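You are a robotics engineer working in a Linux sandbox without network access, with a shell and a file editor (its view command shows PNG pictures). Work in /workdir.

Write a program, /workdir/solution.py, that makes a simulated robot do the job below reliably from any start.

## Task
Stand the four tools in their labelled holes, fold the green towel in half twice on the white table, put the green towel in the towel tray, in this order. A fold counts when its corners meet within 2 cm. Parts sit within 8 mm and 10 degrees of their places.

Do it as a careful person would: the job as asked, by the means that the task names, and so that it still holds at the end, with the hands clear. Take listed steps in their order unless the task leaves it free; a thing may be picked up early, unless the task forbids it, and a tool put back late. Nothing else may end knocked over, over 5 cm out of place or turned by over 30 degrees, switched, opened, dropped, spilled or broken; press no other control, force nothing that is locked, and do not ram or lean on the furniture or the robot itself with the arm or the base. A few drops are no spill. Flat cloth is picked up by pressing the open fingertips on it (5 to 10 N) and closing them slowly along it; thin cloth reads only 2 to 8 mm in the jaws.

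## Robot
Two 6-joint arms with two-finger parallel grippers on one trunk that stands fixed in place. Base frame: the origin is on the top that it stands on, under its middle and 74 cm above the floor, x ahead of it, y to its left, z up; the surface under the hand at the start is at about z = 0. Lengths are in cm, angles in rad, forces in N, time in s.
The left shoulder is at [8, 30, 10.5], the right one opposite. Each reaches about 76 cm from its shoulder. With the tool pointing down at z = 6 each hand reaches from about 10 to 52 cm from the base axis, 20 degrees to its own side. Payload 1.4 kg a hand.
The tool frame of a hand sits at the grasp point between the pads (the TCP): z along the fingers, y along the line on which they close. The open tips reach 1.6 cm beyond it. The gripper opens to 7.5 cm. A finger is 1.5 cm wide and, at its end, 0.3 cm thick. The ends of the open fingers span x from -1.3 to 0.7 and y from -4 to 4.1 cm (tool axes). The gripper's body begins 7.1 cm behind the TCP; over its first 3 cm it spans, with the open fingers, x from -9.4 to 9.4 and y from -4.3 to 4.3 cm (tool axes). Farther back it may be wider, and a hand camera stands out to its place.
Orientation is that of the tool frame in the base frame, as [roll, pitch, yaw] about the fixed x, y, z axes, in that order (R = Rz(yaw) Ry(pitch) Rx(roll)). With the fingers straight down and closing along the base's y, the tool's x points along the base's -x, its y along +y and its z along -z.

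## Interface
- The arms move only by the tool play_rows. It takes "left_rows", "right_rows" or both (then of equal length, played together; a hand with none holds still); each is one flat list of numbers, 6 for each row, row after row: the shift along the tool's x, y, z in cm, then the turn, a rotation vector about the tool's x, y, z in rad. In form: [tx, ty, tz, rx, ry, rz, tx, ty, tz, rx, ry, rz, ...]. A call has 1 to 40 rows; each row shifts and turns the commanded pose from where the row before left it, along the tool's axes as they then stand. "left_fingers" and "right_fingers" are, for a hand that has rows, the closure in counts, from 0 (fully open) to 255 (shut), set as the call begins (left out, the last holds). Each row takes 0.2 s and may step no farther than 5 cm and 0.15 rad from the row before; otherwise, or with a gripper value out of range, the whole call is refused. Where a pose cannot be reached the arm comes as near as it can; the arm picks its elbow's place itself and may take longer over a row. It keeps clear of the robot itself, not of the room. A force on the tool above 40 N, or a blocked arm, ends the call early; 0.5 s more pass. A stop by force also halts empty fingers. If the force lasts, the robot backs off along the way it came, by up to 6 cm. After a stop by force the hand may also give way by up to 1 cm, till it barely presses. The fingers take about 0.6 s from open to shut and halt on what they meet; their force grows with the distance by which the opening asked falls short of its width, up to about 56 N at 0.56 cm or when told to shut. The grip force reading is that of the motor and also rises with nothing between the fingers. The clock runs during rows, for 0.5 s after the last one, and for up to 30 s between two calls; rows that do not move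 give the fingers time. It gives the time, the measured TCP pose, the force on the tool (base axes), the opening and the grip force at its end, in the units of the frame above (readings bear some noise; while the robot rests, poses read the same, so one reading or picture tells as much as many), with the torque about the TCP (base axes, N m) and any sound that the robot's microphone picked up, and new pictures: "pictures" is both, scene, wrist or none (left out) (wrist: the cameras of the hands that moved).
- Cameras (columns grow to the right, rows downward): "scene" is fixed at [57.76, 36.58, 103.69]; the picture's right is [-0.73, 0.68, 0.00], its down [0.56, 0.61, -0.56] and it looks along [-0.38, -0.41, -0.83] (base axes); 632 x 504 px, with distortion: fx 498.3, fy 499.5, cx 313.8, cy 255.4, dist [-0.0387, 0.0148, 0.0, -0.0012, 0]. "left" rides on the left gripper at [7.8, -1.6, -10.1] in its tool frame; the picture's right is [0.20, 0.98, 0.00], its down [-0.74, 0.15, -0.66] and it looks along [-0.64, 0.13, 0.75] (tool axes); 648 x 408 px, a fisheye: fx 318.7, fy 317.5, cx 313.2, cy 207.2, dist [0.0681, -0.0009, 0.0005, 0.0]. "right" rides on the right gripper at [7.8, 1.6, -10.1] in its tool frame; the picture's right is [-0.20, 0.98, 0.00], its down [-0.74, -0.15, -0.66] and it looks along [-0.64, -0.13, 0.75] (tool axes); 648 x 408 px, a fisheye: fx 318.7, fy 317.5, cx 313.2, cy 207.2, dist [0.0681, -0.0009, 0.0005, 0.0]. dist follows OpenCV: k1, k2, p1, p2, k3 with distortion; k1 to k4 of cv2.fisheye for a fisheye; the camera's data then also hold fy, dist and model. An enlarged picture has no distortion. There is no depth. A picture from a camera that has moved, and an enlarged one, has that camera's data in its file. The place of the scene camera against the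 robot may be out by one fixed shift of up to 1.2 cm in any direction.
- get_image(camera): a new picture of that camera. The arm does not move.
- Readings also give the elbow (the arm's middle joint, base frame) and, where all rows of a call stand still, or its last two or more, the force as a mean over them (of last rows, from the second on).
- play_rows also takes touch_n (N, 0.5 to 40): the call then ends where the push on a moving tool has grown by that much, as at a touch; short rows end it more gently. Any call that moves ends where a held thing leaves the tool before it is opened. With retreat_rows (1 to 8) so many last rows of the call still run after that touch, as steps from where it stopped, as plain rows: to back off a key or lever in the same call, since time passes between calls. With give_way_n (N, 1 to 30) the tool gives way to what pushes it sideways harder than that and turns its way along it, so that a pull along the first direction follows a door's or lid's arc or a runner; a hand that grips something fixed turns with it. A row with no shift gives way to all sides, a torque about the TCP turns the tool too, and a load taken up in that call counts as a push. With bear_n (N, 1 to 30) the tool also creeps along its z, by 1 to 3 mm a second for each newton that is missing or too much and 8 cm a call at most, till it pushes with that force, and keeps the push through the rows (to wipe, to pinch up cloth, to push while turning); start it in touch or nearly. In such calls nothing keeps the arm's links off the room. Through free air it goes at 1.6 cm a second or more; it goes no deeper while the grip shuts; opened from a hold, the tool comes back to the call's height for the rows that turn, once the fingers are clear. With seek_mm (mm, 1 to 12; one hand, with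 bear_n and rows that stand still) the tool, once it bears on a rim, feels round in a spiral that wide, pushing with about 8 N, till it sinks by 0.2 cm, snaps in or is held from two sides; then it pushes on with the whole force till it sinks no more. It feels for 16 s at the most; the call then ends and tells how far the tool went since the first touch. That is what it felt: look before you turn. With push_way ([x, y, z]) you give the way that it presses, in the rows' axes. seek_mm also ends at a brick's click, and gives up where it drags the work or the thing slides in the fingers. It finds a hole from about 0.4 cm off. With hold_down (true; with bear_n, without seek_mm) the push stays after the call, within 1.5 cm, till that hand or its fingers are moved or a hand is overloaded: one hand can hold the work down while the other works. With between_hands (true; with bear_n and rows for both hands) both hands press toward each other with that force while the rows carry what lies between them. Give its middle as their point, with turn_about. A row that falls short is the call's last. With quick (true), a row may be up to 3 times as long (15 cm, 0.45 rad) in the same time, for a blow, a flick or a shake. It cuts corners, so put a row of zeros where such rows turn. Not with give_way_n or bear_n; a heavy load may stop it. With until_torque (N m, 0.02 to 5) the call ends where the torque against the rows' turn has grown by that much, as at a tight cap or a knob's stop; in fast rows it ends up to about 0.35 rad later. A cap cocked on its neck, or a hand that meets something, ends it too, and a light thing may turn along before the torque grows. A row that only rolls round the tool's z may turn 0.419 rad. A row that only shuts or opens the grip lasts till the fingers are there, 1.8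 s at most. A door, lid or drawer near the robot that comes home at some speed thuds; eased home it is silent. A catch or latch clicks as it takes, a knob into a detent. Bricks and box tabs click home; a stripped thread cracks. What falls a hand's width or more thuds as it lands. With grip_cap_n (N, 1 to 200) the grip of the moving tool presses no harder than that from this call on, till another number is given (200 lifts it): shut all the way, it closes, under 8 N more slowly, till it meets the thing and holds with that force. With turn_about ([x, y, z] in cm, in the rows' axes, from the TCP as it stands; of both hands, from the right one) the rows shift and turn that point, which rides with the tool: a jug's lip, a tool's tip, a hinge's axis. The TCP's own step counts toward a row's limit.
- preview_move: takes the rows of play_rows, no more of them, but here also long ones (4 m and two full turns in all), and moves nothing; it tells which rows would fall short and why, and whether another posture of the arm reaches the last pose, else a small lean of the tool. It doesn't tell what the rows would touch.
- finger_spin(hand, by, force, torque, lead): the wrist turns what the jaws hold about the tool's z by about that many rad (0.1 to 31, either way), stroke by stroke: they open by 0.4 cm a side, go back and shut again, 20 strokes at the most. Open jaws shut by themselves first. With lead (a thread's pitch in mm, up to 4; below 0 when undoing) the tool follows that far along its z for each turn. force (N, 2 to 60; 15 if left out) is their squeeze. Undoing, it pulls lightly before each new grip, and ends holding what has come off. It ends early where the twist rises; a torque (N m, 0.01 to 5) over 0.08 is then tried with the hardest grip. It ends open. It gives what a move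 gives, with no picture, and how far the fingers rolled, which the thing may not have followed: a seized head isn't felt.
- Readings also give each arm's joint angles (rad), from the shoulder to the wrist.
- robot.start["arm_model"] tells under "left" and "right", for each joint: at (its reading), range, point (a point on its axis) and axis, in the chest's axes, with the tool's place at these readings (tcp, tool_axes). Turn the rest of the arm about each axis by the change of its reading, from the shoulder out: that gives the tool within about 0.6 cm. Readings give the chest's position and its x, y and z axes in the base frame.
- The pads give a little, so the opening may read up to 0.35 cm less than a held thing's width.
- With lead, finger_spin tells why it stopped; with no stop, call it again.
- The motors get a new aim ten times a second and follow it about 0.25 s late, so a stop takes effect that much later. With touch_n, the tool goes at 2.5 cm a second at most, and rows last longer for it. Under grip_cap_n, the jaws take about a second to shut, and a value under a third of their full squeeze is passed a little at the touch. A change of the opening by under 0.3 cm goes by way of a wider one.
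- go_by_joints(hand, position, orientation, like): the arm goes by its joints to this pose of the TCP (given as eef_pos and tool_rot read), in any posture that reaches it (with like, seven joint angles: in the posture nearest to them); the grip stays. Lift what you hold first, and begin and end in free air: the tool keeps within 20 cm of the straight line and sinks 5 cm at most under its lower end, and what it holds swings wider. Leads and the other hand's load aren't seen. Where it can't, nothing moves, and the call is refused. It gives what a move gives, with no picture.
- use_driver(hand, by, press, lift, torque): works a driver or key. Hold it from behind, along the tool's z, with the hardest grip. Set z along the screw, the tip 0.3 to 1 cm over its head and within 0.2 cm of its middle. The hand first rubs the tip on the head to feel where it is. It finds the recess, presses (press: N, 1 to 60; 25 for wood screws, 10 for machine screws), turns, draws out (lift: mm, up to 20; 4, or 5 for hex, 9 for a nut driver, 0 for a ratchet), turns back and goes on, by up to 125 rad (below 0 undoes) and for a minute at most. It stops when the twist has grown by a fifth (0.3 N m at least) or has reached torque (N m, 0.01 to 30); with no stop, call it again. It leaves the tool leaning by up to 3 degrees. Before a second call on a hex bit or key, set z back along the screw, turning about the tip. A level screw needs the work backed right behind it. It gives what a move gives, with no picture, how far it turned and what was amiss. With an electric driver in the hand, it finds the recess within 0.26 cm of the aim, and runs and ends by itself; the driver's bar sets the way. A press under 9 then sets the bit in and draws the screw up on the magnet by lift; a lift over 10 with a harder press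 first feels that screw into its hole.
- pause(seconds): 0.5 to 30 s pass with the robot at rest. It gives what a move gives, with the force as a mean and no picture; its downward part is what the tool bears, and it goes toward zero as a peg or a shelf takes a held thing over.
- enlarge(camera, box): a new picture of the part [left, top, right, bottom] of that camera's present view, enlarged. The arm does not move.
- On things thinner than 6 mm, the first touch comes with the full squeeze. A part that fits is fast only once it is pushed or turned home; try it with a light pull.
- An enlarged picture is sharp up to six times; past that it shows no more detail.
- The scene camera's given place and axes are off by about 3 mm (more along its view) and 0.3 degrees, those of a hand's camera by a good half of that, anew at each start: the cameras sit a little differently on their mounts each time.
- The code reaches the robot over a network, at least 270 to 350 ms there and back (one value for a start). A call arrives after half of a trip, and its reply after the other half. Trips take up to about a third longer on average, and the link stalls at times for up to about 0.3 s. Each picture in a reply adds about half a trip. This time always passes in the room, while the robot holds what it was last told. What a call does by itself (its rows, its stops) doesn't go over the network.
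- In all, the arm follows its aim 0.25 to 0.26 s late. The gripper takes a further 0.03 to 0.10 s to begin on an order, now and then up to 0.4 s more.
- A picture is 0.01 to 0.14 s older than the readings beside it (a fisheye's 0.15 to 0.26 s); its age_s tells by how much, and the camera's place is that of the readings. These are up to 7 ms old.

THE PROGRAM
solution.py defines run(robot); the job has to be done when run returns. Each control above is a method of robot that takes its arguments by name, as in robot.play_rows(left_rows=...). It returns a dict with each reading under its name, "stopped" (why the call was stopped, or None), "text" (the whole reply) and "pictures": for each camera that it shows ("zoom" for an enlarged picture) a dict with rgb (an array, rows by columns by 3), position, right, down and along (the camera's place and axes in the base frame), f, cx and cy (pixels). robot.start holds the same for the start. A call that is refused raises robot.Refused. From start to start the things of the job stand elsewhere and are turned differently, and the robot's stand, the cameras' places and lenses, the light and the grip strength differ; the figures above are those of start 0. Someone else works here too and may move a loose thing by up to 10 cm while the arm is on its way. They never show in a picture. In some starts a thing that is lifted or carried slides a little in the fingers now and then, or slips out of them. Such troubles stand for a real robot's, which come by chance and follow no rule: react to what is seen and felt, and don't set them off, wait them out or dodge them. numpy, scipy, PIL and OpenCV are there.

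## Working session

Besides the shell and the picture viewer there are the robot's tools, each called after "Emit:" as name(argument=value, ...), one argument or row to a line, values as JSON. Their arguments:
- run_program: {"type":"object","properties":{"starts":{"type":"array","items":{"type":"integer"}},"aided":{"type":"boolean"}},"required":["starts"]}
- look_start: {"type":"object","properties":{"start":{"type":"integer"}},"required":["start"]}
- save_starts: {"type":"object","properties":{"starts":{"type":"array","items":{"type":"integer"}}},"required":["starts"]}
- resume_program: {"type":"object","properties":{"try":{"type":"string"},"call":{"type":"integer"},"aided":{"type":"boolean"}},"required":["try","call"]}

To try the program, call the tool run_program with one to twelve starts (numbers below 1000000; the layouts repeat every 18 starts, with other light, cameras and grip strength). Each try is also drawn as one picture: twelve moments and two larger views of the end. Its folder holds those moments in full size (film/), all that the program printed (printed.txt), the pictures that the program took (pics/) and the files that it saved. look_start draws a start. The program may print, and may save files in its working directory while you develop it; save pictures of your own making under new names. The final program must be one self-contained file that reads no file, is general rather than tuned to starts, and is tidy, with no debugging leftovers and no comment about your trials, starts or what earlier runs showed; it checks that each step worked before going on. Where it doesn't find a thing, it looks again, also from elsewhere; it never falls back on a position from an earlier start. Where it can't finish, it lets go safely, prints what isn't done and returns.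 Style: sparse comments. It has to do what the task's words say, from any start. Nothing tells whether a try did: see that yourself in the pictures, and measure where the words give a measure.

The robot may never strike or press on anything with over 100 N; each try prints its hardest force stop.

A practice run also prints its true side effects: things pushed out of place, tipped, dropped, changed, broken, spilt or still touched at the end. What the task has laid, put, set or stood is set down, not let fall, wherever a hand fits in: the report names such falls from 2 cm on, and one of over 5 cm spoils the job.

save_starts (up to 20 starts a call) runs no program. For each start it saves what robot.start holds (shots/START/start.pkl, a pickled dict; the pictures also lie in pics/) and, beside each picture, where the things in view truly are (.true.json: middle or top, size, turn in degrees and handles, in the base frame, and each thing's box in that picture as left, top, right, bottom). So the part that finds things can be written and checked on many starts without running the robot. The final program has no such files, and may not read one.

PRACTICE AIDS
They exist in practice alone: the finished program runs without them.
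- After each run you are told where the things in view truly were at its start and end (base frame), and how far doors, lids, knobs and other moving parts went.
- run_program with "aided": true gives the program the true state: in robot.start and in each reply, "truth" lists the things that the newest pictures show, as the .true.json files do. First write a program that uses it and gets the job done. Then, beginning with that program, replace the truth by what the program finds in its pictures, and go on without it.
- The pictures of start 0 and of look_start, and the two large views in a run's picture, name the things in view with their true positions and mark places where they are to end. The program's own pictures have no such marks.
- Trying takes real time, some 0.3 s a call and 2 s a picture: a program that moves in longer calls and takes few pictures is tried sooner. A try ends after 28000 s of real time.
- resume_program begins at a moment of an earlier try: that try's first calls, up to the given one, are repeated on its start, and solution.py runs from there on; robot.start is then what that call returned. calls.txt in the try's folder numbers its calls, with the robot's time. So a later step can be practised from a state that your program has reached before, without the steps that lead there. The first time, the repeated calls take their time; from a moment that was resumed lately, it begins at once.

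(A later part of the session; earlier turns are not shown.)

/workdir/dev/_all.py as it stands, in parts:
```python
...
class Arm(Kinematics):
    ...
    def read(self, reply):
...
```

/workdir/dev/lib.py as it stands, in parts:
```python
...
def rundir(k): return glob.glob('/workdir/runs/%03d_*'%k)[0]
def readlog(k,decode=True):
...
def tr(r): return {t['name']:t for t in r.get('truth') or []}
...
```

```bash
cd /workdir; cat src/50_tools.py; cat dev/log.py dev/lib.py dev/e3.py build.py dev/ed.py
```

```text
PAD = vec(-0.3, 0, 0)
FINGERTIP = vec(0.6, 0, 1.6)
HOLE_DEPTH = 3.0


def aligning(a, b):
    """The least rotation that takes direction a to direction b."""
    axis = np.cross(a, b)
    return turn(unit(axis) * np.arctan2(norm(axis), a @ b))


def upright_grasp(tool, pose, yaw, tilt):
    rot = pointing(yaw, tilt)
    return Pose(pose.to_world([0, 0, tool.grip]) - rot @ PAD, rot)


def flat_grasp(tool, pose, along, tilt):
    """The fingers lean toward the lying tool's foot, their tips just off the table."""
    rot = pointing(bearing(-pose.rot[:, 2]), tilt)
    tips = pose.to_world([0, 0, along + 0.4]) - UP * min(tool.radius - 0.1, 1.2)
    return Pose(tips - rot @ FINGERTIP, rot)


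def tool_in_hand(pose, hand):
    return Pose(hand.to_local(pose.pos), hand.rot.T @ pose.rot)


def load_of(tool, held):
    heights = np.linspace(tool.radius, tool.length - tool.radius, 7)
    return held.to_world(heights[:, None] * UP), np.full(len(heights), tool.radius)


class ToolJob:
    def __init__(self, rig):
        self.rig, self.arm = rig, rig.right
        self.rack, self.loose, self.placed, self.heap = None, {}, {}, []

    def others(self, tool=None):
        return {other: pose for other, pose in {**self.loose, **self.placed}.items() if other is not tool}

    def obstacles(self, without=None):
        found = [rod(pose.to_world(0.5 * UP), pose.to_world((tool.length - tool.radius + 0.2) * UP), tool.radius)
                 for tool, pose in self.others(without).items()]
        if self.rack is None:
            return found + self.heap
        return found + self.heap + [block(self.rack, RACK_SOLIDS[1][0])]

    def seat(self, tool):
        return Pose(self.rack.to_world(HOLES[tool.hole] - HOLE_DEPTH * UP), np.eye(3))

    def views(self):
        """Pictures of the table with the doubt in their camera's place, the handiest first."""
        yield self.rig.zoom(box_corners([30, -41, 5], [20, 22, 5])), 0.0
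        yield self.rig.zoom(box_corners([25, 5, 3], [25, 30, 3])), 0.0
        yield self.rig.zoom(box_corners([0, -35, 3], [18, 28, 3])), 0.0
        for yaw, reach in ((-0.6, 22), (-1.1, 20), (0.1, 24), (0.9, 24), (-0.5, 33)):
            lookout = Pose(self.arm.base + reach * heading(yaw) + 22 * UP, pointing(yaw, 0.33))
            self.rig.travel(Space(self.arm, self.obstacles()), lookout, rest=1)
            yield self.rig.hand_view(self.arm), 0.5

    def survey(self):
        """Finds the rack and every tool that is not in its hole."""
        self.rig.park(self.arm, self.obstacles(), inward=1.2)
        self.loose, self.placed = {}, {}
        for view, doubt in self.views():
            missing = [tool for tool in (CLEANER, GLUE, NEEDLES, BRUSH) if tool not in self.others()]
            for tool in missing:
                if self.rack is not None and self.stands_in_hole(view, tool, doubt):
                    self.placed[tool] = self.seat(tool)
                elif (pose := find_tool(view, tool, self.others(), doubt)) is not None:
                    self.loose[tool] = pose
            self.rack = self.rack or find_rack(view, self.others(), doubt)
            if self.rack is not None and len(self.others()) == len(TOOLS):
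                break
        note("survey", {t.name: (p.to_world([0, 0, t.length / 2]), round(np.degrees(bearing(p.rot[:, 2])) + 90)) for t, p in self.loose.items()}, [t.name for t in self.placed])
        if self.rack is None:
            raise Failed("the rack is not to be seen")

    def stands_in_hole(self, view, tool, doubt):
        seat = self.seat(tool)
        cue = tool_cue(view, tool, seat.pos, self.others(tool))
        cue.hidden |= grown(view.covered_by(self.rack.to_world(RACK_SOLIDS[1][0])), 2)
        pose = fit_tool(cue, seat, HOLE_DEPTH, [0.1 + 2 * doubt, 0.1 + 2 * doubt, 1, 0.03, 0.03, 0])
        note("in hole?", tool.name, pose.pos - seat.pos, np.round(cue.agreement(pose), 2))
        return cue.agreement(pose)[0] > 0.45 and norm(pose.pos - seat.pos) < 1.2 + 2 * doubt

    def grasp(self, tool, pose, plan):
        if is_standing(pose):
            return upright_grasp(tool, pose, plan["yaw"], plan["tilt"])
        return flat_grasp(tool, pose, plan["along"], plan["tilt"])

    def room_to_pick(self, tool, plan):
        grasp = self.grasp(tool, self.loose[tool], plan)
        if min(self.arm.margin(grasp), self.arm.margin(grasp.raised(plan["rise"] + 1))) < 0.04:
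            return -9.0
        space = Space(self.arm, self.obstacles(tool), plan["jaws"])
        return min(space.room(grasp.raised(h)) for h in (0, 2, plan["rise"]))

    def best_entry(self, tool, held, roll):
        """The hand's pose with the tool's foot at the mouth of its hole, and the room around it."""
        space = Space(self.arm, self.obstacles(tool), 2 * tool.radius + 1.6)
        upright = aligning(held.rot[:, 2], UP)
        best = -9.0, None
        for yaw in np.radians(np.arange(0, 360, 10)):
            rot = turn(UP * yaw) @ upright
            entry = Pose(self.rack.to_world(HOLES[tool.hole]) - rot @ held.pos, rot)
            spare = min(self.arm.margin(entry.raised(h)) for h in (-HOLE_DEPTH, 1))
            if spare > 0.03:
                room = min(space.room(entry.raised(h)) for h in (0.3 - HOLE_DEPTH, -1, 1))
                score = min(room, 1.5) + 3 * min(spare, 0.12) - 0.2 * abs(self.arm.inverse(entry)[5] - roll)
                best = max(best, (score, entry), key=lambda option: option[0])
        return best

    def plan(self, tool):
        pose, options = self.loose[tool], []
        if is_standing(pose):
            outward = bearing(pose.pos - self.arm.base)
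            ways = [[dict(yaw=outward + off, tilt=tilt, jaws=2 * tool.radius + 2.4, cost=0.4 * abs(off) + 1.5 * tilt,
                          rise=tool.length - tool.grip + 3.2) for off in np.radians(np.arange(-90, 91, 15))]
                    for tilt in (0, 0.15, 0.3, 0.5)]
        else:
            ways = [[dict(along=along, tilt=tilt, jaws=2 * tool.radius + 2.2, cost=0.7 - tilt, rise=4.5)]
                    for tilt in (0.68, 0.6, 0.52) for along in (4.8, 5.5)]
        for group in ways:
            score, plan = max(((min(self.room_to_pick(tool, way), 1.6) - way["cost"], way) for way in group),
                              key=lambda option: option[0])
            if score > -3:
                grasp = self.grasp(tool, pose, plan)
                fit, entry = self.best_entry(tool, tool_in_hand(pose, grasp), self.arm.inverse(grasp)[5])
                options.append(dict(plan, entry=entry, score=score + fit, room=min(score + plan["cost"], fit)))
        return max(options, key=lambda option: option["score"], default=dict(room=-9.0))

    def sight_hole(self, tool, entry):
        """Where the hole is by this posture's own readings, which err alike each time."""
        above = self.arm.eased(entry.raised(1.5), 0.02)
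        self.rig.travel(Space(self.arm, self.obstacles(), 5.5), above, jaws=5.5)
        self.rig.settle({self.arm: above}, 0.5)
        view = self.rig.hand_view(self.arm)
        cue = rack_cue(view, self.others())
        rack = fit_pose([cue], self.rack, [0.8, 0.8, 0.5, 0.035, 0.035, 0.05], (14, 8, 4, 2, 1.5))
        mouth, contrast = find_hole(view, rack, tool.hole)
        note("hole", tool.name, mouth - self.rack.to_world(HOLES[tool.hole]), mouth - rack.to_world(HOLES[tool.hole]), np.degrees(rack.rot[:2, 2]), contrast, np.round(cue.agreement(rack), 2))
        if contrast < 0.15:
            raise Failed(f"the hole for the {tool.name} is not to be seen")
        return mouth, rack.rot[:, 2]

    def pick(self, tool, plan):
        rig, arm, pose = self.rig, self.arm, self.loose[tool]
        lookout = arm.eased(self.grasp(tool, pose, dict(plan, tilt=min(plan["tilt"], 0.25))).raised(plan["rise"]), 0.02)
        rig.travel(Space(arm, self.obstacles(), max(arm.opening, plan["jaws"])), lookout, jaws=plan["jaws"], rest=1)
        seen = find_tool(rig.hand_view(arm), tool, self.others(tool), 0.5)
        note("seen", tool.name, seen and (seen.to_world(tool.grip * UP) - pose.to_world(tool.grip * UP), np.degrees(seen.rot[:, 2] - pose.rot[:, 2])))
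        if seen is None or norm(seen.pos - pose.pos) > 2.5 or seen.rot[:, 2] @ pose.rot[:, 2] < 0.95:
            raise Failed(f"the {tool.name} is no longer where it was")
        grasp = self.grasp(tool, seen, plan)
        if is_standing(pose):
            rig.go(arm, grasp.raised(plan["rise"] - 0.5), grasp, step=1.2)
            rig.settle({arm: grasp}, 0.12)
        else:
            rig.go(arm, grasp.raised(2.5), grasp.raised(0.8), step=1.2)
            rig.settle({arm: grasp.raised(0.8)}, 0.15)
            if rig.go(arm, grasp.raised(-0.9 if tool.radius < 1.2 else 0), step=0.2, touch_n=4)["stopped"]:
                note("table at", arm.pose.pos - grasp.pos, arm.force)
                rig.go(arm, arm.pose.raised(0.15))
        rig.go(arm, arm.pose, jaws=0, grip_cap_n=25, rest=6)
        note("gripped", arm.opening, arm.pose.pos - grasp.pos, arm.force)
        self.check_hold(tool)
        held = tool_in_hand(seen, arm.pose)
        rig.go(arm, arm.pose.raised(3), step=1.0)
        return held

    def check_hold(self, tool):
        if abs(self.arm.opening + 0.1 - 2 * tool.radius) > 0.55:
            raise Failed(f"the {tool.name} is not in the fingers")

    def sight_held(self, tool, held):
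        """How the tool sits in the fingers, which centre it between them."""
        self.check_hold(tool)
        view, hand = self.rig.hand_view(self.arm), self.arm.pose
        view.pos, view.rot = hand.to_local(view.pos), hand.rot.T @ view.rot
        pivot = held.to_world(tool.grip * UP)
        guess = held.turned(aligning(held.rot[:, 2], unit(held.rot[:, 2] * [1, 0, 1])), pivot).moved([0, -pivot[1], 0])
        cue = tool_cue(view, tool, guess.pos, {})
        seen = fit_tool(cue, guess, tool.grip, [0.3, 0.2, 0.3, 0.01, 0.08, 0.01], (10, 5, 2.5, 1.5))
        note("held", seen.pos, seen.pos - guess.pos, np.degrees(seen.rot[:, 2] - guess.rot[:, 2]), np.round(cue.agreement(seen), 2))
        return seen if cue.agreement(seen)[0] > 0.7 else guess

    def insert(self, tool, held, entry, mouth, normal):
        rig, arm = self.rig, self.arm
        space = Space(arm, self.obstacles(tool), arm.opening, load_of(tool, held))
        rig.travel(space, arm.eased(Pose(mouth + 2.2 * UP - entry.rot @ held.pos, entry.rot), 0.02), step=2.5, rest=1)
        for _ in range(3):
            held = self.sight_held(tool, held)
            rot = aligning(entry.rot @ held.rot[:, 2], normal) @ entry.rot
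            entry = Pose(mouth - rot @ held.pos, rot)
            rig.go(arm, entry.moved(1.5 * normal), entry.moved(0.7 * normal), step=0.6, swing=0.05)
            rig.settle({arm: entry.moved(0.7 * normal)})
            if self.lower_into_hole(entry, normal):
                return
            self.check_hold(tool)
            rig.go(arm, entry.moved(1.8 * normal), step=0.6, rest=1)
        raise Failed(f"the {tool.name} does not go into its hole")

    def lower_into_hole(self, entry, normal):
        rig, arm = self.rig, self.arm

        def depth():
            return (entry.pos - arm.pose.pos) @ normal

        rig.go(arm, arm.pose.moved(-(HOLE_DEPTH + 1.5) * normal), step=0.25, touch_n=6)
        note("lowered", depth(), arm.force, arm.opening)
        if depth() < HOLE_DEPTH - 0.6:
            self.rig.call("play_rows", **{arm.name + "_rows": [0.0] * 30}, bear_n=8, seek_mm=5,
                          push_way=(-normal @ arm.pose.rot).tolist())
            note("sought", depth(), arm.pose.pos - entry.pos, arm.force, arm.opening)
        return depth() > HOLE_DEPTH - 0.8

    def let_go(self):
        rig, arm = self.rig, self.arm
        rig.go(arm, arm.pose, jaws=min(arm.opening + 1.6, FULL_OPENING), rest=3)
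        away = UP if arm.pose.rot[2, 2] < -0.8 else unit(0.3 * UP - arm.pose.rot[:, 2])
        rig.go(arm, *[arm.eased(arm.pose.moved(d * away), 0.02) for d in (1.2, 2.4, 3.6)], step=1.5)

    def put_down(self):
        """Sets whatever is still in the fingers down on a free spot."""
        rig, arm = self.rig, self.arm
        rig.go(arm, arm.pose, jaws=min(arm.opening + 1.6, FULL_OPENING), rest=3)

    def free_spot(self, tool):
        spots = [at((x, y), 1) for x in range(30, 39, 4) for y in range(-46, -25, 4)]
        return max(spots, key=lambda s: min([12] + [gap(s) for gap in self.obstacles(tool)]) - 0.1 * abs(s[1] + 40))

    def pull_clear(self, tool):
        """Lays a lying tool where the hand has room to take it at a slant."""
        ways = [dict(along=along, tilt=tilt, jaws=2 * tool.radius + 2.0, rise=4.0)
                for along in (tool.length / 2, tool.length / 3, 1.5) for tilt in (0, 0.25, -0.25, 0.5)]
        plan = max(ways, key=lambda way: min(self.room_to_pick(tool, way), 1.5))
        note("pull clear", plan, self.room_to_pick(tool, plan))
        if self.room_to_pick(tool, plan) < 0.1:
            raise Failed(f"there is no room to grip the {tool.name}")
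        held = self.pick(tool, plan)
        spot = self.free_spot(tool)
        outward = bearing(spot - self.arm.base)
        laid = lying(at(spot, tool.radius) + tool.length / 2 * heading(outward), outward + np.pi)
        goal = self.grasp(tool, laid, plan)
        space = Space(self.arm, self.obstacles(tool), self.arm.opening, load_of(tool, held))
        self.rig.travel(space, goal.raised(2.0), step=2.5)
        self.rig.go(self.arm, goal.raised(-1.5), step=0.3, touch_n=4)
        self.let_go()

    def place_next(self):
        plans = {}
        for tool in sorted(self.loose, key=lambda t: (not is_standing(self.loose[t]), TOOLS.index(t))):
            if plans and is_standing(self.loose[next(iter(plans))]) and not is_standing(self.loose[tool]):
                break
            plans[tool] = self.plan(tool)
            if plans[tool]["room"] > 0.9:
                break
        tool = max(plans, key=lambda t: plans[t]["room"])
        plan = plans[tool]
        note("plan", tool.name, {k: np.round(v, 2).item() for k, v in plan.items() if k != "entry"}, plan.get("entry") and self.arm.inverse(plan["entry"]))
        if plan["room"] < 0.9 and not is_standing(self.loose[tool]) and tool not in self.pulled:
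            self.pulled.add(tool)
            return self.pull_clear(tool)
        if plan["room"] < 0.1:
            raise Failed(f"there is no room to move the {tool.name}")
        mouth, normal = self.sight_hole(tool, plan["entry"])
        held = self.pick(tool, plan)
        del self.loose[tool]
        self.insert(tool, held, plan["entry"], mouth, normal)
        self.let_go()
        self.placed[tool] = self.seat(tool)

    def run(self):
        """Returns the names of the tools that are not in their holes."""
        self.pulled = set()
        self.survey()
        for _ in range(8):
            if not self.loose:
                break
            try:
                self.place_next()
            except Failed as problem:
                print("Trying again:", problem)
                self.put_down()
            self.survey()
        return [tool.name for tool in TOOLS if tool not in self.placed]


import pickle as _pk, time as _tm, os as _os, traceback as _tb
np.set_printoptions(precision=2, suppress=True, linewidth=200)
TRUTH = {}
class Logged:
    def __init__(self, robot):
        self._r = robot; self.start = robot.start; self.Refused = robot.Refused; self.n = 0
        self.f = open('log.pkl', 'wb'); self._put('start', {}, robot.start); self.clock = 0
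    def _put(self, name, kw, r):
        for t in r.get('truth') or []: TRUTH[t['name']] = t
        self.clock = r.get('clock', getattr(self, 'clock', 0))
        rr = dict(r)
        rr['pictures'] = {c: {**p, 'rgb': cv2.imencode('.png', p['rgb'], [cv2.IMWRITE_PNG_COMPRESSION, 1])[1]} for c, p in (r.get('pictures') or {}).items()}
        _pk.dump((self.n, name, kw, rr), self.f); self.f.flush()
    def __getattr__(self, name):
        def f(**kw):
            self.n += 1
            r = getattr(self._r, name)(**kw)
            self._put(name, kw, r)
            short = [l for l in r['text'].split('\n') if 'out of reach' in l or 'sound' in l or 'left the' in l]
            if (r['stopped'] and 'touch_n' not in kw) or short: print('   !', self.n, r['stopped'], short)
            return r
        return f
def note(*a):
    print('[%d %.0fs]' % (ROBOT.n, ROBOT.clock), *[round(float(x), 3) if isinstance(x, (float, np.floating)) else x for x in a])
def towel_truth():
    t = TRUTH.get('green towel')
    return (t['own_corners'], t['lies_open'], t['top_z']) if t else None
import glob,pickle,json,os,sys
_src=''.join(open(f).read() for f in sorted(glob.glob('/workdir/src/*.py')))
exec(compile(_src,'/workdir/dev/_all.py','exec'))
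open('/workdir/dev/_all.py','w').write(_src)
np.set_printoptions(precision=2,suppress=True,linewidth=200)
def load(s): return pickle.load(open(f'/workdir/shots/{s}/start.pkl','rb'))
def truth(s,cam='scene'): return {t['name']:t for t in json.load(open(f'/workdir/shots/{s}/pics/000_{cam}.true.json'))['things']}
def pic(path):
    d=json.load(open(path[:-4]+'.json')); d['rgb']=cv2.imread(path)[:,:,::-1].copy(); return d
def save(name,rgb): cv2.imwrite('/workdir/v/'+name+'.png',rgb[:,:,::-1] if rgb.ndim==3 else rgb)
def tile(ims,cols):
    ims=[i if i.ndim==3 else np.dstack([i]*3) for i in ims]
    h=max(i.shape[0] for i in ims); w=max(i.shape[1] for i in ims)
    ims=[cv2.copyMakeBorder(i,0,h-i.shape[0],0,w-i.shape[1],0) for i in ims]
    while len(ims)%cols: ims.append(np.zeros_like(ims[0]))
    return np.vstack([np.hstack(ims[i:i+cols]) for i in range(0,len(ims),cols)])
def poly(im,px,col=(255,0,0),closed=True,th=1):
    cv2.polylines(im,[np.round(np.clip(px,-3000,3000)*16).astype(np.int32)],closed,col,th,cv2.LINE_AA,4)
def note(*a): print(*a)
def rundir(k): return glob.glob('/workdir/runs/%03d_*'%k)[0]
def readlog(k,decode=True):
    out=[]
    with open(rundir(k)+'/log.pkl','rb') as f:
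        while True:
            try: e=pickle.load(f)
            except Exception: break
            if decode:
                for p in e[3]['pictures'].values(): p['rgb']=cv2.imdecode(p['rgb'],1)
            out.append(e)
    return out
def tr(r): return {t['name']:t for t in r.get('truth') or []}
def label(im,s): cv2.putText(im,str(s),(4,16),0,0.55,(255,0,0),2); return im
def run(robot):
    rig = Rig(robot)
    rig.move({a: [a.eased(a.pose.raised(h)) for h in (3, 6)] for a in rig.arms})
    rig.park(rig.left, inward=-0.3); rig.park(rig.right, inward=1.2)
    rig.calibrate_scene()
    print(ToolJob(rig).run())
    for k, t in TRUTH.items():
        if 'tilt' in t and 'plug' not in k: print(k, t['centre'], t['tilt'], t['foot_top_z'])
import glob,sys,re
# build.py final | build.py dev [experiment file]
src=''.join(open(f).read() for f in sorted(glob.glob('/workdir/src/*.py')))
if sys.argv[1]=='final':
    src=''.join(l for l in src.splitlines(True) if not re.match(r'\s*note\(',l) and not l.rstrip().endswith('#DEV'))
    src=src.rstrip()+'\n'
else:
    src+=open('/workdir/dev/log.py').read()
    if len(sys.argv)>2: src+='\n'+open(sys.argv[2]).read()
    src+='''
_run = run
def run(robot):
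    global ROBOT
    ROBOT = Logged(robot); t = _tm.time()
    try: _run(ROBOT)
    finally: print('real time %.0f cpu %.0f' % (_tm.time() - t, _tm.process_time()))
'''
compile(src,'solution.py','exec')
open('/workdir/solution.py','w').write(src)
def sub(f,*pairs):
    p='/workdir/src/'+f; s=open(p).read()
    for a,b in zip(pairs[::2],pairs[1::2]):
        assert s.count(a)==1,(s.count(a),a)
        s=s.replace(a,b)
    open(p,'w').write(s)
def setdef(f,name,new):
    """replace a function or method by name"""
    import re
    p='/workdir/src/'+f; L=open(p).read().split('\n')
    idx=[i for i,l in enumerate(L) if re.match(r'\s*(def|class) '+name+r'\b',l)]; assert len(idx)==1,(name,idx)
    i=idx[0]; ind=len(L[i])-len(L[i].lstrip()); j=i+1
    while j<len(L) and (not L[j].strip() or len(L[j])-len(L[j].lstrip())>ind): j+=1
    while not L[j-1].strip(): j-=1
    if not new.strip():
        while not L[i-1].strip() and i>0: i-=1
    L[i:j]=new.strip('\n').split('\n') if new.strip() else []
    open(p,'w').write('\n'.join(L))
```

```bash
cd /workdir; cat runs/005_start4/printed.txt | cut -c1-260
```

```text
[1 2s] route 0 0 3.482
[2 5s] route 0 0 3.482
[4 9s] scene shift [ 0.32 -0.03  0.32] [True, True]
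[5 9s] rack [ 15.35 -46.42   0.  ] [0.12 0.73] 0.988
[5 9s] survey {'plate cleaner': (array([ 26.2 , -28.05,   5.8 ]), 90), 'bed glue': (array([ 33.85, -38.  ,   4.6 ]), 90), 'needle tube': (array([ 26.48, -47.06,   3.7 ]), 90), 'brush': (array([ 32.78, -52.92,   0.7 ]), 251)} []
[5 9s] plan needle tube {'yaw': -0.69, 'tilt': 0.15, 'jaws': 4.2, 'cost': 0.22, 'rise': 4.3, 'score': 3.19, 'room': 1.6} [-1.   -0.39  0.66  1.15  0.03  0.22]
[5 9s] route 0 0 2.057
[7 17s] hole needle tube [-0.27 -0.29  1.07] [ 0.17 -0.41  0.02] [-0.27  2.1 ] 0.734 [0.99 0.99]
[7 17s] route 0 0 2.33
[9 20s] seen needle tube (array([ 0.08, -1.21, -0.95]), array([-1.69,  0.75, -0.03]))
[12 28s] gripped 1.68 [-0.05  0.13 -0.27] [ 0.19 -0.02 -0.02]
[13 30s] route 3 0 3.22
[15 33s] held [ 0.84 -0.16  4.93] [ 0.6  -0.16 -1.08] [-0.23 -0.31  0.03] [0.91 0.96]
[18 39s] lowered 0.827 [ 0.9  0.7 -0.2] 1.68
[19 57s] sought 0.834 [ 0.18  0.32 -0.85] [-0.47  0.03  9.45] 1.68
[21 59s] held [ 0.88 -0.13  4.7 ] [ 0.04 -0.13 -0.23] [ 1.1  -0.05 -0.12] [0.92 0.95]
[24 65s] lowered 0.654 [ 0.2  0.5 -0.3] 1.68
[25 82s] sought 0.61 [ 0.14  0.38 -0.62] [-0.39 -0.18  9.44] 1.68
[27 85s] held [ 0.92 -0.13  4.58] [ 0.04 -0.13 -0.12] [ 0.01 -0.03 -0.  ] [0.93 0.95]
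[32 95s] lowered 3.672 [-0.1 -0.6  0.2] 1.68
[34 98s] route 3 0 2.345
[36 104s] in hole? plate cleaner [-0.07  0.01 -5.67] [0. 0.]
[36 104s] in hole? bed glue [-0.66 -0.01 -3.46] [0. 0.]
[36 104s] in hole? needle tube [0. 0. 0.] [0. 0.]
[36 104s] in hole? brush [-0.12 -0.12 -2.86] [0. 0.]
[37 104s] in hole? needle tube [0. 0. 0.] [0. 0.]
[38 104s] in hole? needle tube [0. 0. 0.] [0. 0.]
[38 104s] route 0 0 3.392
[40 112s] in hole? needle tube [0. 0. 0.] [0. 0.]
[40 112s] route 0 0 6.83
[42 115s] in hole? needle tube [0. 0. 0.] [0. 0.]
[42 115s] route 0 0 6.783
[44 119s] in hole? needle tube [0. 0. 0.] [0. 0.]
[44 119s] route 0 0 8.35
[46 123s] in hole? needle tube [0. 0. 0.] [0. 0.]
[46 123s] route 0 0 8.41
[48 129s] in hole? needle tube [0. 0. 0.] [0. 0.]
[48 129s] survey {'plate cleaner': (array([ 26.2 , -28.04,   5.8 ]), 90), 'bed glue': (array([ 33.84, -38.  ,   4.6 ]), 90), 'brush': (array([ 32.78, -52.92,   0.7 ]), 251)} []
[48 129s] plan bed glue {'yaw': -0.28, 'tilt': 0.15, 'jaws': 5.0, 'cost': 0.22, 'rise': 4.8, 'score': 3.23, 'room': 1.6} [-1.09 -0.24  0.51  1.15 -0.01 -0.05]
[48 129s] route 0 0 5.107
[50 133s] hole bed glue [-0.39 -0.5   1.2 ] [ 0.11  0.14 -0.  ] [0.9  0.36] 0.702 [0.99 0.99]
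[50 133s] route 0 3 4.228
[52 137s] seen bed glue (array([ 0.66, -0.68, -0.83]), array([-1.09, -0.37, -0.01]))
[57 146s] gripped 2.52 [ 0.09 -0.08 -0.05] [-0.06  0.04  0.02]
[58 148s] route 0 0 2.825
[60 152s] held [ 1.43 -0.08  6.25] [ 0.61 -0.08 -1.22] [ 2.61 -0.39 -0.29] [0.94 0.96]
[63 158s] lowered 0.648 [-0.6  0.3  0.4] 2.52
[64 176s] sought 0.669 [ 0.41  0.29 -0.68] [ 0.12 -1.13  8.97] 2.52
[66 178s] held [ 1.85 -0.06  5.89] [ 0.42 -0.06 -0.35] [-0.86 -0.16  0.08] [0.94 0.93]
[71 188s] lowered 3.383 [-1.1 -0.2  1. ] 2.52
[73 191s] route 3 0 2.297
[75 197s] in hole? plate cleaner [-0.07  0.01 -5.67] [0. 0.]
[75 197s] in hole? bed glue [ 0.   -0.02 -0.34] [0.97 0.43]
[75 197s] in hole? needle tube [0. 0. 0.] [0. 0.]
[75 197s] in hole? brush [-0.12 -0.12 -2.86] [0. 0.]
[76 197s] in hole? needle tube [0. 0. 0.] [0. 0.]
[77 197s] in hole? needle tube [0. 0. 0.] [0. 0.]
[77 197s] route 0 0 3.553
[79 205s] in hole? needle tube [0. 0. 0.] [0. 0.]
[79 205s] route 0 0 6.83
[81 207s] in hole? needle tube [0. 0. 0.] [0. 0.]
[81 207s] route 0 0 6.837
[83 212s] in hole? needle tube [0. 0. 0.] [0. 0.]
[83 212s] route 0 0 8.353
[85 216s] in hole? needle tube [0. 0. 0.] [0. 0.]
[85 216s] route 0 0 8.551
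[87 221s] in hole? needle tube [0. 0. 0.] [0. 0.]
[87 221s] survey {'plate cleaner': (array([ 26.2 , -28.05,   5.8 ]), 90), 'brush': (array([ 32.78, -52.92,   0.7 ]), 251)} ['bed glue']
[87 221s] plan plate cleaner {'yaw': 0.1, 'tilt': 0.15, 'jaws': 5.9, 'cost': 0.22, 'rise': 7.8, 'score': 3.2, 'room': 1.6} [-1.2  -0.07  0.39  1.1   0.03  0.19]
[87 221s] route 0 12 2.449
[89 226s] hole plate cleaner [-0.25 -0.6   0.95] [0.07 0.19 0.01] [-0.71 -1.58] 0.452 [0.93 0.62]
[89 226s] route 9 3 2.18
[91 232s] seen plate cleaner (array([ 0.31,  0.  , -0.52]), array([-0.69, -0.5 , -0.01]))
[93 240s] gripped 3.43 [-0.17  0.08 -0.17] [ 0.45 -0.18  0.25]
[94 242s] route 0 9 2.27
[96 247s] held [ 0.78 -0.08  5.91] [ 0.28 -0.08 -0.88] [ 0.82 -0.65 -0.11] [0.95 0.94]
   ! 98 stopped in row 1 (right hand): the arm was blocked (forearm on something outside); the commanded pose is now the measured one []
[101 255s] lowered -2.157 [ 0.8  1.8 -0.1] 3.43
[102 274s] sought 0.364 [-0.22  0.35 -0.36] [-0.2  -0.45  8.22] 3.43
[104 276s] held [ 1.08 -0.11  5.9 ] [ 0.3  -0.11 -0.01] [-3.13 -0.53  0.49] [0.96 0.94]
[109 285s] lowered 0.307 [-0.3  0.2  3.6] 3.41
[110 302s] sought 0.358 [ 0.06  0.45 -0.35] [-0.65  0.17  8.63] 3.41
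[112 304s] held [ 1.38 -0.13  5.86] [ 0.3  -0.13 -0.04] [-3.2  -0.02  0.69] [0.96 0.95]
[117 314s] lowered 3.367 [-1.4 -0.7  1. ] 3.41
[119 318s] route 15 0 2.292
[121 325s] in hole? plate cleaner [ 0.06 -0.04 -0.45] [0.86 0.34]
[121 325s] in hole? bed glue [ 0.01 -0.06 -0.32] [0.96 0.42]
[121 325s] in hole? needle tube [0. 0. 0.] [0. 0.]
[121 325s] in hole? brush [-0.12 -0.12 -2.86] [0. 0.]
[122 325s] in hole? needle tube [0. 0. 0.] [0. 0.]
[123 325s] in hole? needle tube [0. 0. 0.] [0. 0.]
[123 325s] route 0 0 3.611
[125 332s] in hole? needle tube [0. 0. 0.] [0. 0.]
[125 332s] route 0 0 6.83
[127 336s] in hole? needle tube [0. 0. 0.] [0. 0.]
[127 336s] route 0 0 6.835
[129 340s] in hole? needle tube [0. 0. 0.] [0. 0.]
[129 340s] route 0 0 8.418
[131 344s] in hole? needle tube [0. 0. 0.] [0. 0.]
[131 344s] route 0 0 8.447
[133 349s] in hole? needle tube [0. 0. 0.] [0. 0.]
[133 349s] survey {'brush': (array([ 32.79, -52.93,   0.7 ]), 251)} ['plate cleaner', 'bed glue']
[133 349s] plan brush {'along': 5.5, 'tilt': 0.6, 'jaws': 3.6, 'cost': 0.1, 'rise': 4.5, 'score': 3.17, 'room': 1.6} [ 0.55 -0.07  1.    1.41  0.66 -0.57]
[133 349s] route 21 21 0.873
[135 356s] hole brush [-0.39  0.29  0.38] [0.3  0.08 0.  ] [ 0.19 -2.47] 0.672 [0.92 0.73]
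[135 356s] route 21 21 1.226
[137 362s] seen brush (array([ 0.04, -1.22, -0.15]), array([-0.54, -1.82, -2.49]))
[142 369s] table at [-0.02  0.09  0.62] [-0.7 -0.1  1.2]
[144 374s] gripped 1.29 [-0.07  0.04  0.63] [ 0.64 -0.15  0.01]
real time 328 cpu 13
Traceback (most recent call last):
  File "solution.py", line 1049, in run
    try: _run(ROBOT)
         ~~~~^^^^^^^
  File "solution.py", line 1041, in run
    print(ToolJob(rig).run())
          ~~~~~~~~~~~~~~~~^^
  File "solution.py", line 1000, in run
    self.place_next()
    ~~~~~~~~~~~~~~~^^
  File "solution.py", line 988, in place_next
    self.insert(tool, held, plan["entry"], mouth, normal)
    ~~~~~~~~~~~^^^^^^^^^^^^^^^^^^^^^^^^^^^^^^^^^^^^^^^^^^
  File "solution.py", line 909, in insert
    rig.travel(space, arm.eased(Pose(mouth + 2.2 * UP - entry.rot @ held.pos, entry.rot), 0.02), step=2.5, rest=1)
    ~~~~~~~~~~^^^^^^^^^^^^^^^^^^^^^^^^^^^^^^^^^^^^^^^^^^^^^^^^^^^^^^^^^^^^^^^^^^^^^^^^^^^^^^^^^^^^^^^^^^^^^^^^^^^^
  File "solution.py", line 525, in travel
    reply = self.go(space.arm, *space.route(goal), **options)
                                ~~~~~~~~~~~^^^^^^
  File "solution.py", line 448, in route
    fall = [arm.eased(goal.raised(h)) for h in range(down, 0, -3)] + [goal]
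                      ^^^^^^^^^^^
AttributeError: 'NoneType' object has no attribute 'raised'
```

```bash
cd /workdir; cat runs/005_start7/printed.txt | cut -c1-260 | grep -v "in hole?" | head -70; echo ======; cat runs/005_start9/printed.txt | cut -c1-260 | grep -v "in hole?" | head -40
```

```text
[1 2s] route 0 0 3.482
[2 5s] route 0 0 3.482
[4 9s] scene shift [-0.2  -0.25  1.01] [True, True]
[5 9s] rack [ 15.26 -46.46   0.  ] [0.13 0.73] 0.987
[5 9s] survey {'plate cleaner': (array([ 37.38, -31.05,   5.8 ]), 90), 'bed glue': (array([ 24.78, -28.78,   4.6 ]), 90), 'needle tube': (array([ 24.6 , -46.49,   3.7 ]), 90), 'brush': (array([ 40.33, -48.75,   0.7 ]), 267)} []
[5 9s] plan needle tube {'yaw': -0.73, 'tilt': 0.15, 'jaws': 4.2, 'cost': 0.22, 'rise': 4.3, 'score': 3.19, 'room': 1.6} [-1.   -0.39  0.66  1.15  0.03  0.22]
[5 9s] route 0 0 3.436
[7 18s] hole needle tube [-0.2   0.92  0.54] [ 0.16 -0.08 -0.01] [ 2.12 -0.97] 0.781 [0.99 0.98]
[7 18s] route 0 0 2.307
[9 20s] seen needle tube (array([ 0.24, -0.16, -1.4 ]), array([ 1.55, -0.38, -0.02]))
[14 31s] gripped 1.69 [ 0.    0.02 -0.05] [-0.09  0.38 -0.21]
[15 32s] route 0 3 2.89
[17 35s] held [ 0.85 -0.15  5.19] [ 0.07 -0.15 -0.97] [-0.52 -0.43  0.1 ] [0.93 0.97]
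[21 43s] lowered 0.739 [ 0.4 -0.1  0.1] 1.69
[22 60s] sought 0.823 [ 0.47 -0.39 -0.85] [-0.81  0.31  9.5 ] 1.69
[24 62s] held [ 1.07 -0.17  5.03] [ 0.21 -0.17 -0.16] [-1.77 -0.35  0.36] [0.94 0.96]
[27 69s] lowered 0.638 [ 0.   0.1 -0.1] 1.69
[28 86s] sought 0.728 [ 0.1  -0.28 -0.74] [-0.84  0.37  9.47] 1.69
[30 88s] held [ 1.26 -0.13  4.96] [ 0.19 -0.13 -0.07] [-2.26 -0.34  0.55] [0.94 0.96]
[35 97s] lowered 0.686 [ 0.2  0.9 -0.3] 1.69
[36 114s] sought 0.747 [ 0.09 -0.22 -0.75] [-0.93  0.55  9.47] 1.69
Trying again: the needle tube does not go into its hole
[38 118s] route 0 0 2.848
[40 124s] survey {'plate cleaner': (array([ 37.38, -31.05,   5.8 ]), 90), 'bed glue': (array([ 24.78, -28.78,   4.6 ]), 90), 'needle tube': (array([ 11.22, -47.1 ,   0.9 ]), -11), 'brush': (array([ 40.34, -48.75,   0.7 ]), 267)} []
[40 124s] plan bed glue {'yaw': 0.06, 'tilt': 0.15, 'jaws': 5.0, 'cost': 0.22, 'rise': 4.8, 'score': 3.22, 'room': 1.6} [-1.1  -0.24  0.51  1.15 -0.01 -0.05]
[40 124s] route 0 0 3.467
[42 132s] hole bed glue [0.09 0.69 0.09] [ 0.34  0.22 -0.01] [ 2.01 -1.27] 0.181 [0.69 0.69]
[42 132s] route 0 3 3.854
[44 137s] seen bed glue (array([ 0.49, -0.33, -0.94]), array([ 3.09,  1.03, -0.09]))
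[47 144s] gripped 2.52 [-0.03 -0.08 -0.12] [0.36 0.3  0.19]
[48 146s] route 0 3 3.558
   ! 49 stopped in row 12 (right hand): the held thing left the tool; the commanded pose is now the measured one ['stopped in row 12 (right hand): the held thing left the tool; the commanded pose is now the measured one']
Trying again: the right hand did not arrive: stopped in row 12 (right hand): the held thing left the tool; the commanded pose is now the measured one
[50 151s] route 0 0 3.482
[52 156s] survey {'plate cleaner': (array([ 37.38, -31.05,   5.8 ]), 90), 'bed glue': (array([ 22.6 , -35.28,   1.3 ]), 179), 'needle tube': (array([ 11.22, -47.1 ,   0.9 ]), -11), 'brush': (array([ 40.35, -48.76,   0.7 ]), 267)} []
[52 156s] plan plate cleaner {'yaw': -0.03, 'tilt': 0.15, 'jaws': 5.9, 'cost': 0.22, 'rise': 7.8, 'score': 3.2, 'room': 1.6} [-1.2  -0.07  0.39  1.1   0.03  0.19]
[52 156s] route 0 9 2.198
[54 165s] hole plate cleaner [-0.04  0.9   0.4 ] [0.11 0.12 0.  ] [ 0.9  -2.07] 0.699 [0.85 0.86]
[54 165s] route 12 0 1.896
[56 171s] seen plate cleaner (array([ 0.09, -0.19, -0.74]), array([ 1.68,  0.56, -0.03]))
[61 182s] gripped 3.41 [0.1  0.06 0.02] [-0.16 -0.04 -0.26]
[62 184s] route 0 0 2.332
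[64 188s] held [ 0.81 -0.12  6.75] [-0.22 -0.12 -0.14] [ 0.46 -0.09 -0.08] [0.95 0.95]
[68 195s] lowered 0.143 [-1.3  0.6  0.4] 3.4
[69 213s] sought 0.419 [-0.42  0.33 -0.4 ] [ 0.18 -1.28  8.4 ] 3.4
[71 215s] held [ 1.75 -0.12  6.5 ] [ 0.93 -0.12 -0.24] [-8.88  0.24  2.26] [0.94 0.93]
[75 225s] lowered 3.469 [ 0.3 -0.5  0.2] 3.4
[77 228s] route 6 0 2.617
[79 235s] survey {'bed glue': (array([ 22.61, -35.28,   1.3 ]), 179), 'needle tube': (array([ 11.52, -44.49,   0.9 ]), -14), 'brush': (array([ 40.33, -48.75,   0.7 ]), 267)} ['plate cleaner']
[79 235s] plan brush {'along': 5.5, 'tilt': 0.68, 'jaws': 3.6, 'cost': 0.02, 'rise': 4.5, 'score': 3.16, 'room': 1.58} [ 0.53 -0.17  0.99  1.42  0.64 -0.64]
[79 235s] route 21 21 0.747
   ! 80 None ["right hand out of reach, approached as far as the arm can: row 12 (row 12: the arm would meet the robot's body; short by 0.5 cm and 0.035 rad)"]
Trying again: the right hand did not arrive: None
[81 242s] route 21 21 1.669
[83 246s] survey {'bed glue': (array([ 22.61, -35.28,   1.3 ]), 179), 'needle tube': (array([ 11.52, -44.5 ,   0.9 ]), -14), 'brush': (array([ 40.33, -48.75,   0.7 ]), 267)} ['plate cleaner']
[83 246s] plan brush {'along': 5.5, 'tilt': 0.68, 'jaws': 3.6, 'cost': 0.02, 'rise': 4.5, 'score': 3.16, 'room': 1.58} [ 0.53 -0.17  0.99  1.42  0.64 -0.64]
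[83 246s] route 21 21 0.747
   ! 84 None ["right hand out of reach, approached as far as the arm can: row 9 (row 9: the arm would meet the robot's body; short by 1.6 cm and 0.087 rad)"]
Trying again: the right hand did not arrive: None
[85 253s] route 21 21 1.236
[87 257s] survey {'bed glue': (array([ 22.61, -35.28,   1.3 ]), 179), 'needle tube': (array([ 11.53, -44.49,   0.9 ]), -14), 'brush': (array([ 40.34, -48.75,   0.7 ]), 267)} ['plate cleaner']
[87 257s] plan brush {'along': 5.5, 'tilt': 0.68, 'jaws': 3.6, 'cost': 0.02, 'rise': 4.5, 'score': 3.16, 'room': 1.58} [ 0.53 -0.17  0.99  1.42  0.64 -0.64]
[87 257s] route 21 21 0.747
   ! 88 None ["right hand out of reach, approached as far as the arm can: row 8 (row 8: the arm would meet the robot's body; short by 0.7 cm and 0.035 rad)"]
Trying again: the right hand did not arrive: None
[89 263s] route 21 21 1.09
[91 267s] survey {'bed glue': (array([ 22.61, -35.28,   1.3 ]), 179), 'needle tube': (array([ 11.53, -44.48,   0.9 ]), -14), 'brush': (array([ 40.33, -48.75,   0.7 ]), 267)} ['plate cleaner']
[91 267s] plan brush {'along': 5.5, 'tilt': 0.68, 'jaws': 3.6, 'cost': 0.02, 'rise': 4.5, 'score': 3.16, 'room': 1.58} [ 0.53 -0.17  0.99  1.42  0.64 -0.64]
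[91 267s] route 21 21 0.747
   ! 92 None ["right hand out of reach, approached as far as the arm can: row 8 (row 8: the arm would meet the robot's body; short by 1.4 cm and 0.07 rad)"]
======
[1 2s] route 0 0 3.482
[2 5s] route 0 0 3.482
[4 9s] scene shift [-0.37 -0.7   0.01] [True, True]
[5 9s] rack [ 17.26 -49.39   0.  ] [0.1  0.08] 0.612
[7 9s] rack [ 15.6  -46.39   0.  ] [0.09 0.48] 0.621
[7 9s] route 0 0 3.605
[9 17s] rack [ 13.79 -46.93   0.21] [0.11 0.2 ] 0.967
[9 17s] survey {'plate cleaner': (array([ 34.04, -31.26,   5.8 ]), 90), 'bed glue': (array([ 41.29, -32.57,   4.6 ]), 90), 'needle tube': (array([ 33.64, -38.15,   3.7 ]), 90), 'brush': (array([ 38.09, -50.53,   0.7 ]), 267)} []
[9 17s] plan needle tube {'yaw': -0.81, 'tilt': 0.15, 'jaws': 4.2, 'cost': 0.43, 'rise': 4.3, 'score': 2.94, 'room': 1.53} [-1.13 -0.41  0.66  1.18  0.06  0.44]
[9 17s] route 0 0 5.981
[11 21s] hole needle tube [ 1.63  1.87 -0.05] [0.01 0.45 0.02] [ 0.32 -2.79] 0.813 [0.99 0.98]
[11 21s] route 0 3 3.14
[13 26s] seen needle tube (array([-0.16, -0.6 , -0.95]), array([ 1.86,  0.41, -0.03]))
[15 32s] gripped 1.7 [-0.21 -0.06 -0.22] [0.05 0.08 0.05]
[16 33s] route 0 0 2.176
[18 36s] held [ 0.51 -0.28  5.64] [-0.08 -0.28 -0.37] [-2.73 -0.16  0.52] [0.95 0.96]
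[22 44s] lowered 0.576 [-2.3 -0.4  0.1] 1.7
[23 62s] sought 0.736 [ 0.35  0.07 -0.74] [-0.99  0.39  9.49] 1.7
[25 64s] held [ 0.51 -0.24  5.64] [-0.   -0.24  0.  ] [-0.67 -0.55  0.15] [0.94 0.95]
[28 70s] lowered 0.582 [0.7 0.1 2. ] 1.7
[29 88s] sought 0.797 [ 0.31  0.16 -0.79] [-0.99  0.33  9.43] 1.7
[31 90s] held [ 0.67 -0.28  5.55] [ 0.16 -0.28 -0.09] [-1.33 -0.57  0.32] [0.95 0.96]
[36 98s] lowered 0.543 [-0.4  0.7 -0.6] 1.73
[37 116s] sought 0.787 [ 0.34  0.24 -0.78] [-1.13  0.44  9.44] 1.73
Trying again: the needle tube does not go into its hole
[39 120s] route 0 0 3.482
[41 126s] survey {'plate cleaner': (array([ 34.04, -31.26,   5.8 ]), 90), 'bed glue': (array([ 41.29, -32.57,   4.6 ]), 90), 'needle tube': (array([ 38.3 , -46.23,   0.9 ]), 166), 'brush': (array([ 38.08, -50.52,   0.7 ]), 267)} []
[41 126s] plan bed glue {'yaw': -0.07, 'tilt': 0.15, 'jaws': 5.0, 'cost': 0.22, 'rise': 4.8, 'score': 3.22, 'room': 1.6} [-1.17 -0.24  0.5   1.16  0.01  0.05]
[41 126s] route 0 0 3.492
[43 134s] hole bed glue [1.11 1.83 0.28] [0.02 0.36 0.02] [ 2.78 -3.75] 0.772 [0.99 0.99]
[43 134s] route 0 3 4.224
[45 139s] seen bed glue (array([ 0.26, -0.39, -0.59]), array([ 2.92,  0.6 , -0.08]))
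[50 149s] gripped 2.54 [ 0.11  0.04 -0.05] [-0.23  0.07  0.03]
[51 151s] route 0 0 2.482
[53 155s] held [ 1.17 -0.07  7.05] [-0.12 -0.07 -0.34] [ 3.18 -1.42 -0.53] [0.94 0.93]
[58 163s] lowered 0.233 [-0.3 -0.3  0.2] 2.53
   ! 59 stopped in row 5 (right hand): it sank and bears again, or is held from two sides; the commanded pose is now the measured one []
[59 168s] sought 3.252 [ 0.14 -0.42 -3.3 ] [ 0.28 -0.66  4.61] 2.53
[61 172s] route 3 0 2.488
[63 178s] survey {'plate cleaner': (array([ 34.04, -31.26,   5.8 ]), 90), 'bed glue': (array([ 15.49, -54.83,   1.3 ]), 178), 'needle tube': (array([ 38.3 , -46.23,   0.9 ]), 166), 'brush': (array([ 38.08, -50.52,   0.7 ]), 267)} []
```

```bash
cd /workdir; python3 - <<'E'
import re
s=open('dev/lib.py').read()
s=s.replace("def rundir(k): return glob.glob('/workdir/runs/%03d_*'%k)[0]","def rundir(k): return glob.glob('/workdir/runs/%03d_*'%k)[0] if isinstance(k,int) else '/workdir/runs/%03d_start%d'%k")
open('dev/lib.py','w').write(s)
E
cat > dev/a13.py <<'E'
exec(open('/workdir/dev/lib.py').read())
for s,ns in ((4,[7,9,12,15,17,18,19,21,24,27,31,32]),(7,[7,9,14,17,20,21,22]),(9,[11,13,15,18,21,22,23])):
    L={e[0]:e for e in readlog((5,s))}
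    for n in ns:
        e=L[n]; t=tr(e[3]); k=[k for k in t if 'needle' in k.lower()]
        print(s,n,e[1],e[3].get('right_eef_pos'),e[3].get('right_tool_rot'),[ {a:b for a,b in t[x].items() if a!='name'} for x in k])
E
python3 dev/a13.py | cut -c1-420
```

```text
4 7 get_image None None [{'centre': [26.3, -47.2, 3.7], 'size': [1.9, 1.9, 7.4], 'yaw': 93.0, 'tilt': 0, 'foot_top_z': [0.0, 7.4]}]
4 9 get_image None None [{'centre': [26.3, -47.2, 3.7], 'size': [1.9, 1.9, 7.4], 'yaw': 93.0, 'tilt': 0, 'foot_top_z': [0.0, 7.4]}]
4 12 play_rows [26.28, -47.95, 5.03] [3.137, 0.144, 2.448] [{'centre': [26.3, -47.3, 3.7], 'size': [1.9, 1.9, 7.4], 'yaw': 93.0, 'tilt': 1, 'foot_top_z': [0.0, 7.4]}]
4 15 get_image None None [{'centre': [15.3, -42.9, 11.5], 'size': [1.9, 1.9, 7.4], 'yaw': 63.0, 'tilt': 1, 'foot_top_z': [7.8, 15.3]}]
4 17 play_rows [15.25, -44.07, 10.21] [-3.127, 0.155, 1.918] [{'centre': [15.4, -43.3, 8.8], 'size': [1.9, 1.9, 7.4], 'yaw': 62.0, 'tilt': 1, 'foot_top_z': [5.1, 12.6]}]
4 18 play_rows [15.23, -44.13, 8.69] [-3.126, 0.154, 1.918] [{'centre': [15.4, -43.3, 7.3], 'size': [1.9, 1.9, 7.4], 'yaw': 62.0, 'tilt': 1, 'foot_top_z': [3.6, 11.0]}]
4 19 play_rows [15.5, -43.76, 8.67] [-3.095, 0.204, 1.927] [{'centre': [15.5, -43.2, 7.4], 'size': [1.9, 1.9, 7.4], 'yaw': 62.0, 'tilt': 4, 'foot_top_z': [3.6, 11.1]}]
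4 21 get_image None None [{'centre': [15.8, -42.4, 8.9], 'size': [1.9, 1.9, 7.4], 'yaw': 62.0, 'tilt': 3, 'foot_top_z': [5.1, 12.7]}]
4 24 play_rows [15.35, -44.28, 8.64] [-3.131, 0.134, 1.921] [{'centre': [15.5, -43.5, 7.3], 'size': [1.9, 1.9, 7.4], 'yaw': 63.0, 'tilt': 1, 'foot_top_z': [3.6, 11.0]}]
4 27 get_image None None [{'centre': [15.4, -42.3, 8.6], 'size': [1.9, 1.9, 7.4], 'yaw': 63.0, 'tilt': 4, 'foot_top_z': [4.8, 12.4]}]
4 31 play_rows [15.29, -44.22, 9.85] [-3.133, 0.133, 1.923] [{'centre': [15.4, -43.5, 8.5], 'size': [1.9, 1.9, 7.4], 'yaw': 63.0, 'tilt': 1, 'foot_top_z': [4.8, 12.2]}]
4 32 play_rows [15.44, -44.67, 5.52] [-3.129, 0.14, 1.922] [{'centre': [15.7, -43.8, 4.2], 'size': [1.9, 1.9, 7.4], 'yaw': 63.0, 'tilt': 1, 'foot_top_z': [0.5, 7.9]}]
7 7 get_image None None [{'centre': [24.6, -46.6, 3.7], 'size': [1.9, 1.9, 7.4], 'yaw': 96.0, 'tilt': 0, 'foot_top_z': [0.0, 7.4]}]
7 9 get_image None None [{'centre': [24.6, -46.6, 3.7], 'size': [1.9, 1.9, 7.4], 'yaw': 96.0, 'tilt': 0, 'foot_top_z': [0.0, 7.4]}]
7 14 play_rows [24.62, -46.43, 4.81] [-3.14, 0.152, 2.414] [{'centre': [24.5, -46.6, 3.7], 'size': [1.9, 1.9, 7.4], 'yaw': 96.0, 'tilt': 1, 'foot_top_z': [0.0, 7.4]}]
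7 17 get_image None None [{'centre': [15.1, -43.2, 11.6], 'size': [1.9, 1.9, 7.4], 'yaw': 68.0, 'tilt': 2, 'foot_top_z': [7.9, 15.3]}]
7 20 play_rows [15.46, -42.89, 9.94] [-3.107, 0.157, 1.927] [{'centre': [15.3, -43.3, 8.7], 'size': [1.9, 1.9, 7.4], 'yaw': 67.0, 'tilt': 0, 'foot_top_z': [5.0, 12.4]}]
7 21 play_rows [15.5, -43.03, 8.5] [-3.11, 0.16, 1.926] [{'centre': [15.4, -43.4, 7.3], 'size': [1.9, 1.9, 7.4], 'yaw': 67.0, 'tilt': 0, 'foot_top_z': [3.6, 11.0]}]
7 22 play_rows [15.86, -43.21, 8.4] [-3.066, 0.173, 1.936] [{'centre': [15.7, -43.6, 7.3], 'size': [1.9, 1.9, 7.4], 'yaw': 68.0, 'tilt': 3, 'foot_top_z': [3.5, 11.0]}]
9 11 get_image None None [{'centre': [33.7, -38.6, 3.7], 'size': [1.9, 1.9, 7.4], 'yaw': 81.0, 'tilt': 0, 'foot_top_z': [0.0, 7.4]}]
9 13 get_image None None [{'centre': [33.7, -38.6, 3.7], 'size': [1.9, 1.9, 7.4], 'yaw': 81.0, 'tilt': 0, 'foot_top_z': [0.0, 7.4]}]
9 15 play_rows [33.07, -38.6, 5.08] [-3.14, 0.146, 2.332] [{'centre': [33.3, -39.0, 3.8], 'size': [1.9, 1.9, 7.4], 'yaw': 80.0, 'tilt': 2, 'foot_top_z': [0.0, 7.5]}]
9 18 get_image None None [{'centre': [15.3, -43.4, 10.6], 'size': [1.9, 1.9, 7.4], 'yaw': 36.0, 'tilt': 2, 'foot_top_z': [6.9, 14.4]}]
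9 21 play_rows [15.53, -42.17, 10.04] [-3.131, 0.166, 1.573] [{'centre': [15.4, -43.3, 8.6], 'size': [1.9, 1.9, 7.4], 'yaw': 36.0, 'tilt': 2, 'foot_top_z': [4.9, 12.4]}]
9 22 play_rows [15.59, -42.05, 8.73] [-3.135, 0.169, 1.573] [{'centre': [15.4, -43.2, 7.3], 'size': [1.9, 1.9, 7.4], 'yaw': 36.0, 'tilt': 2, 'foot_top_z': [3.6, 11.1]}]
9 23 play_rows [15.9, -42.01, 8.57] [-3.091, 0.22, 1.586] [{'centre': [15.6, -43.1, 7.3], 'size': [1.9, 1.9, 7.4], 'yaw': 36.0, 'tilt': 3, 'foot_top_z': [3.6, 11.1]}]
```

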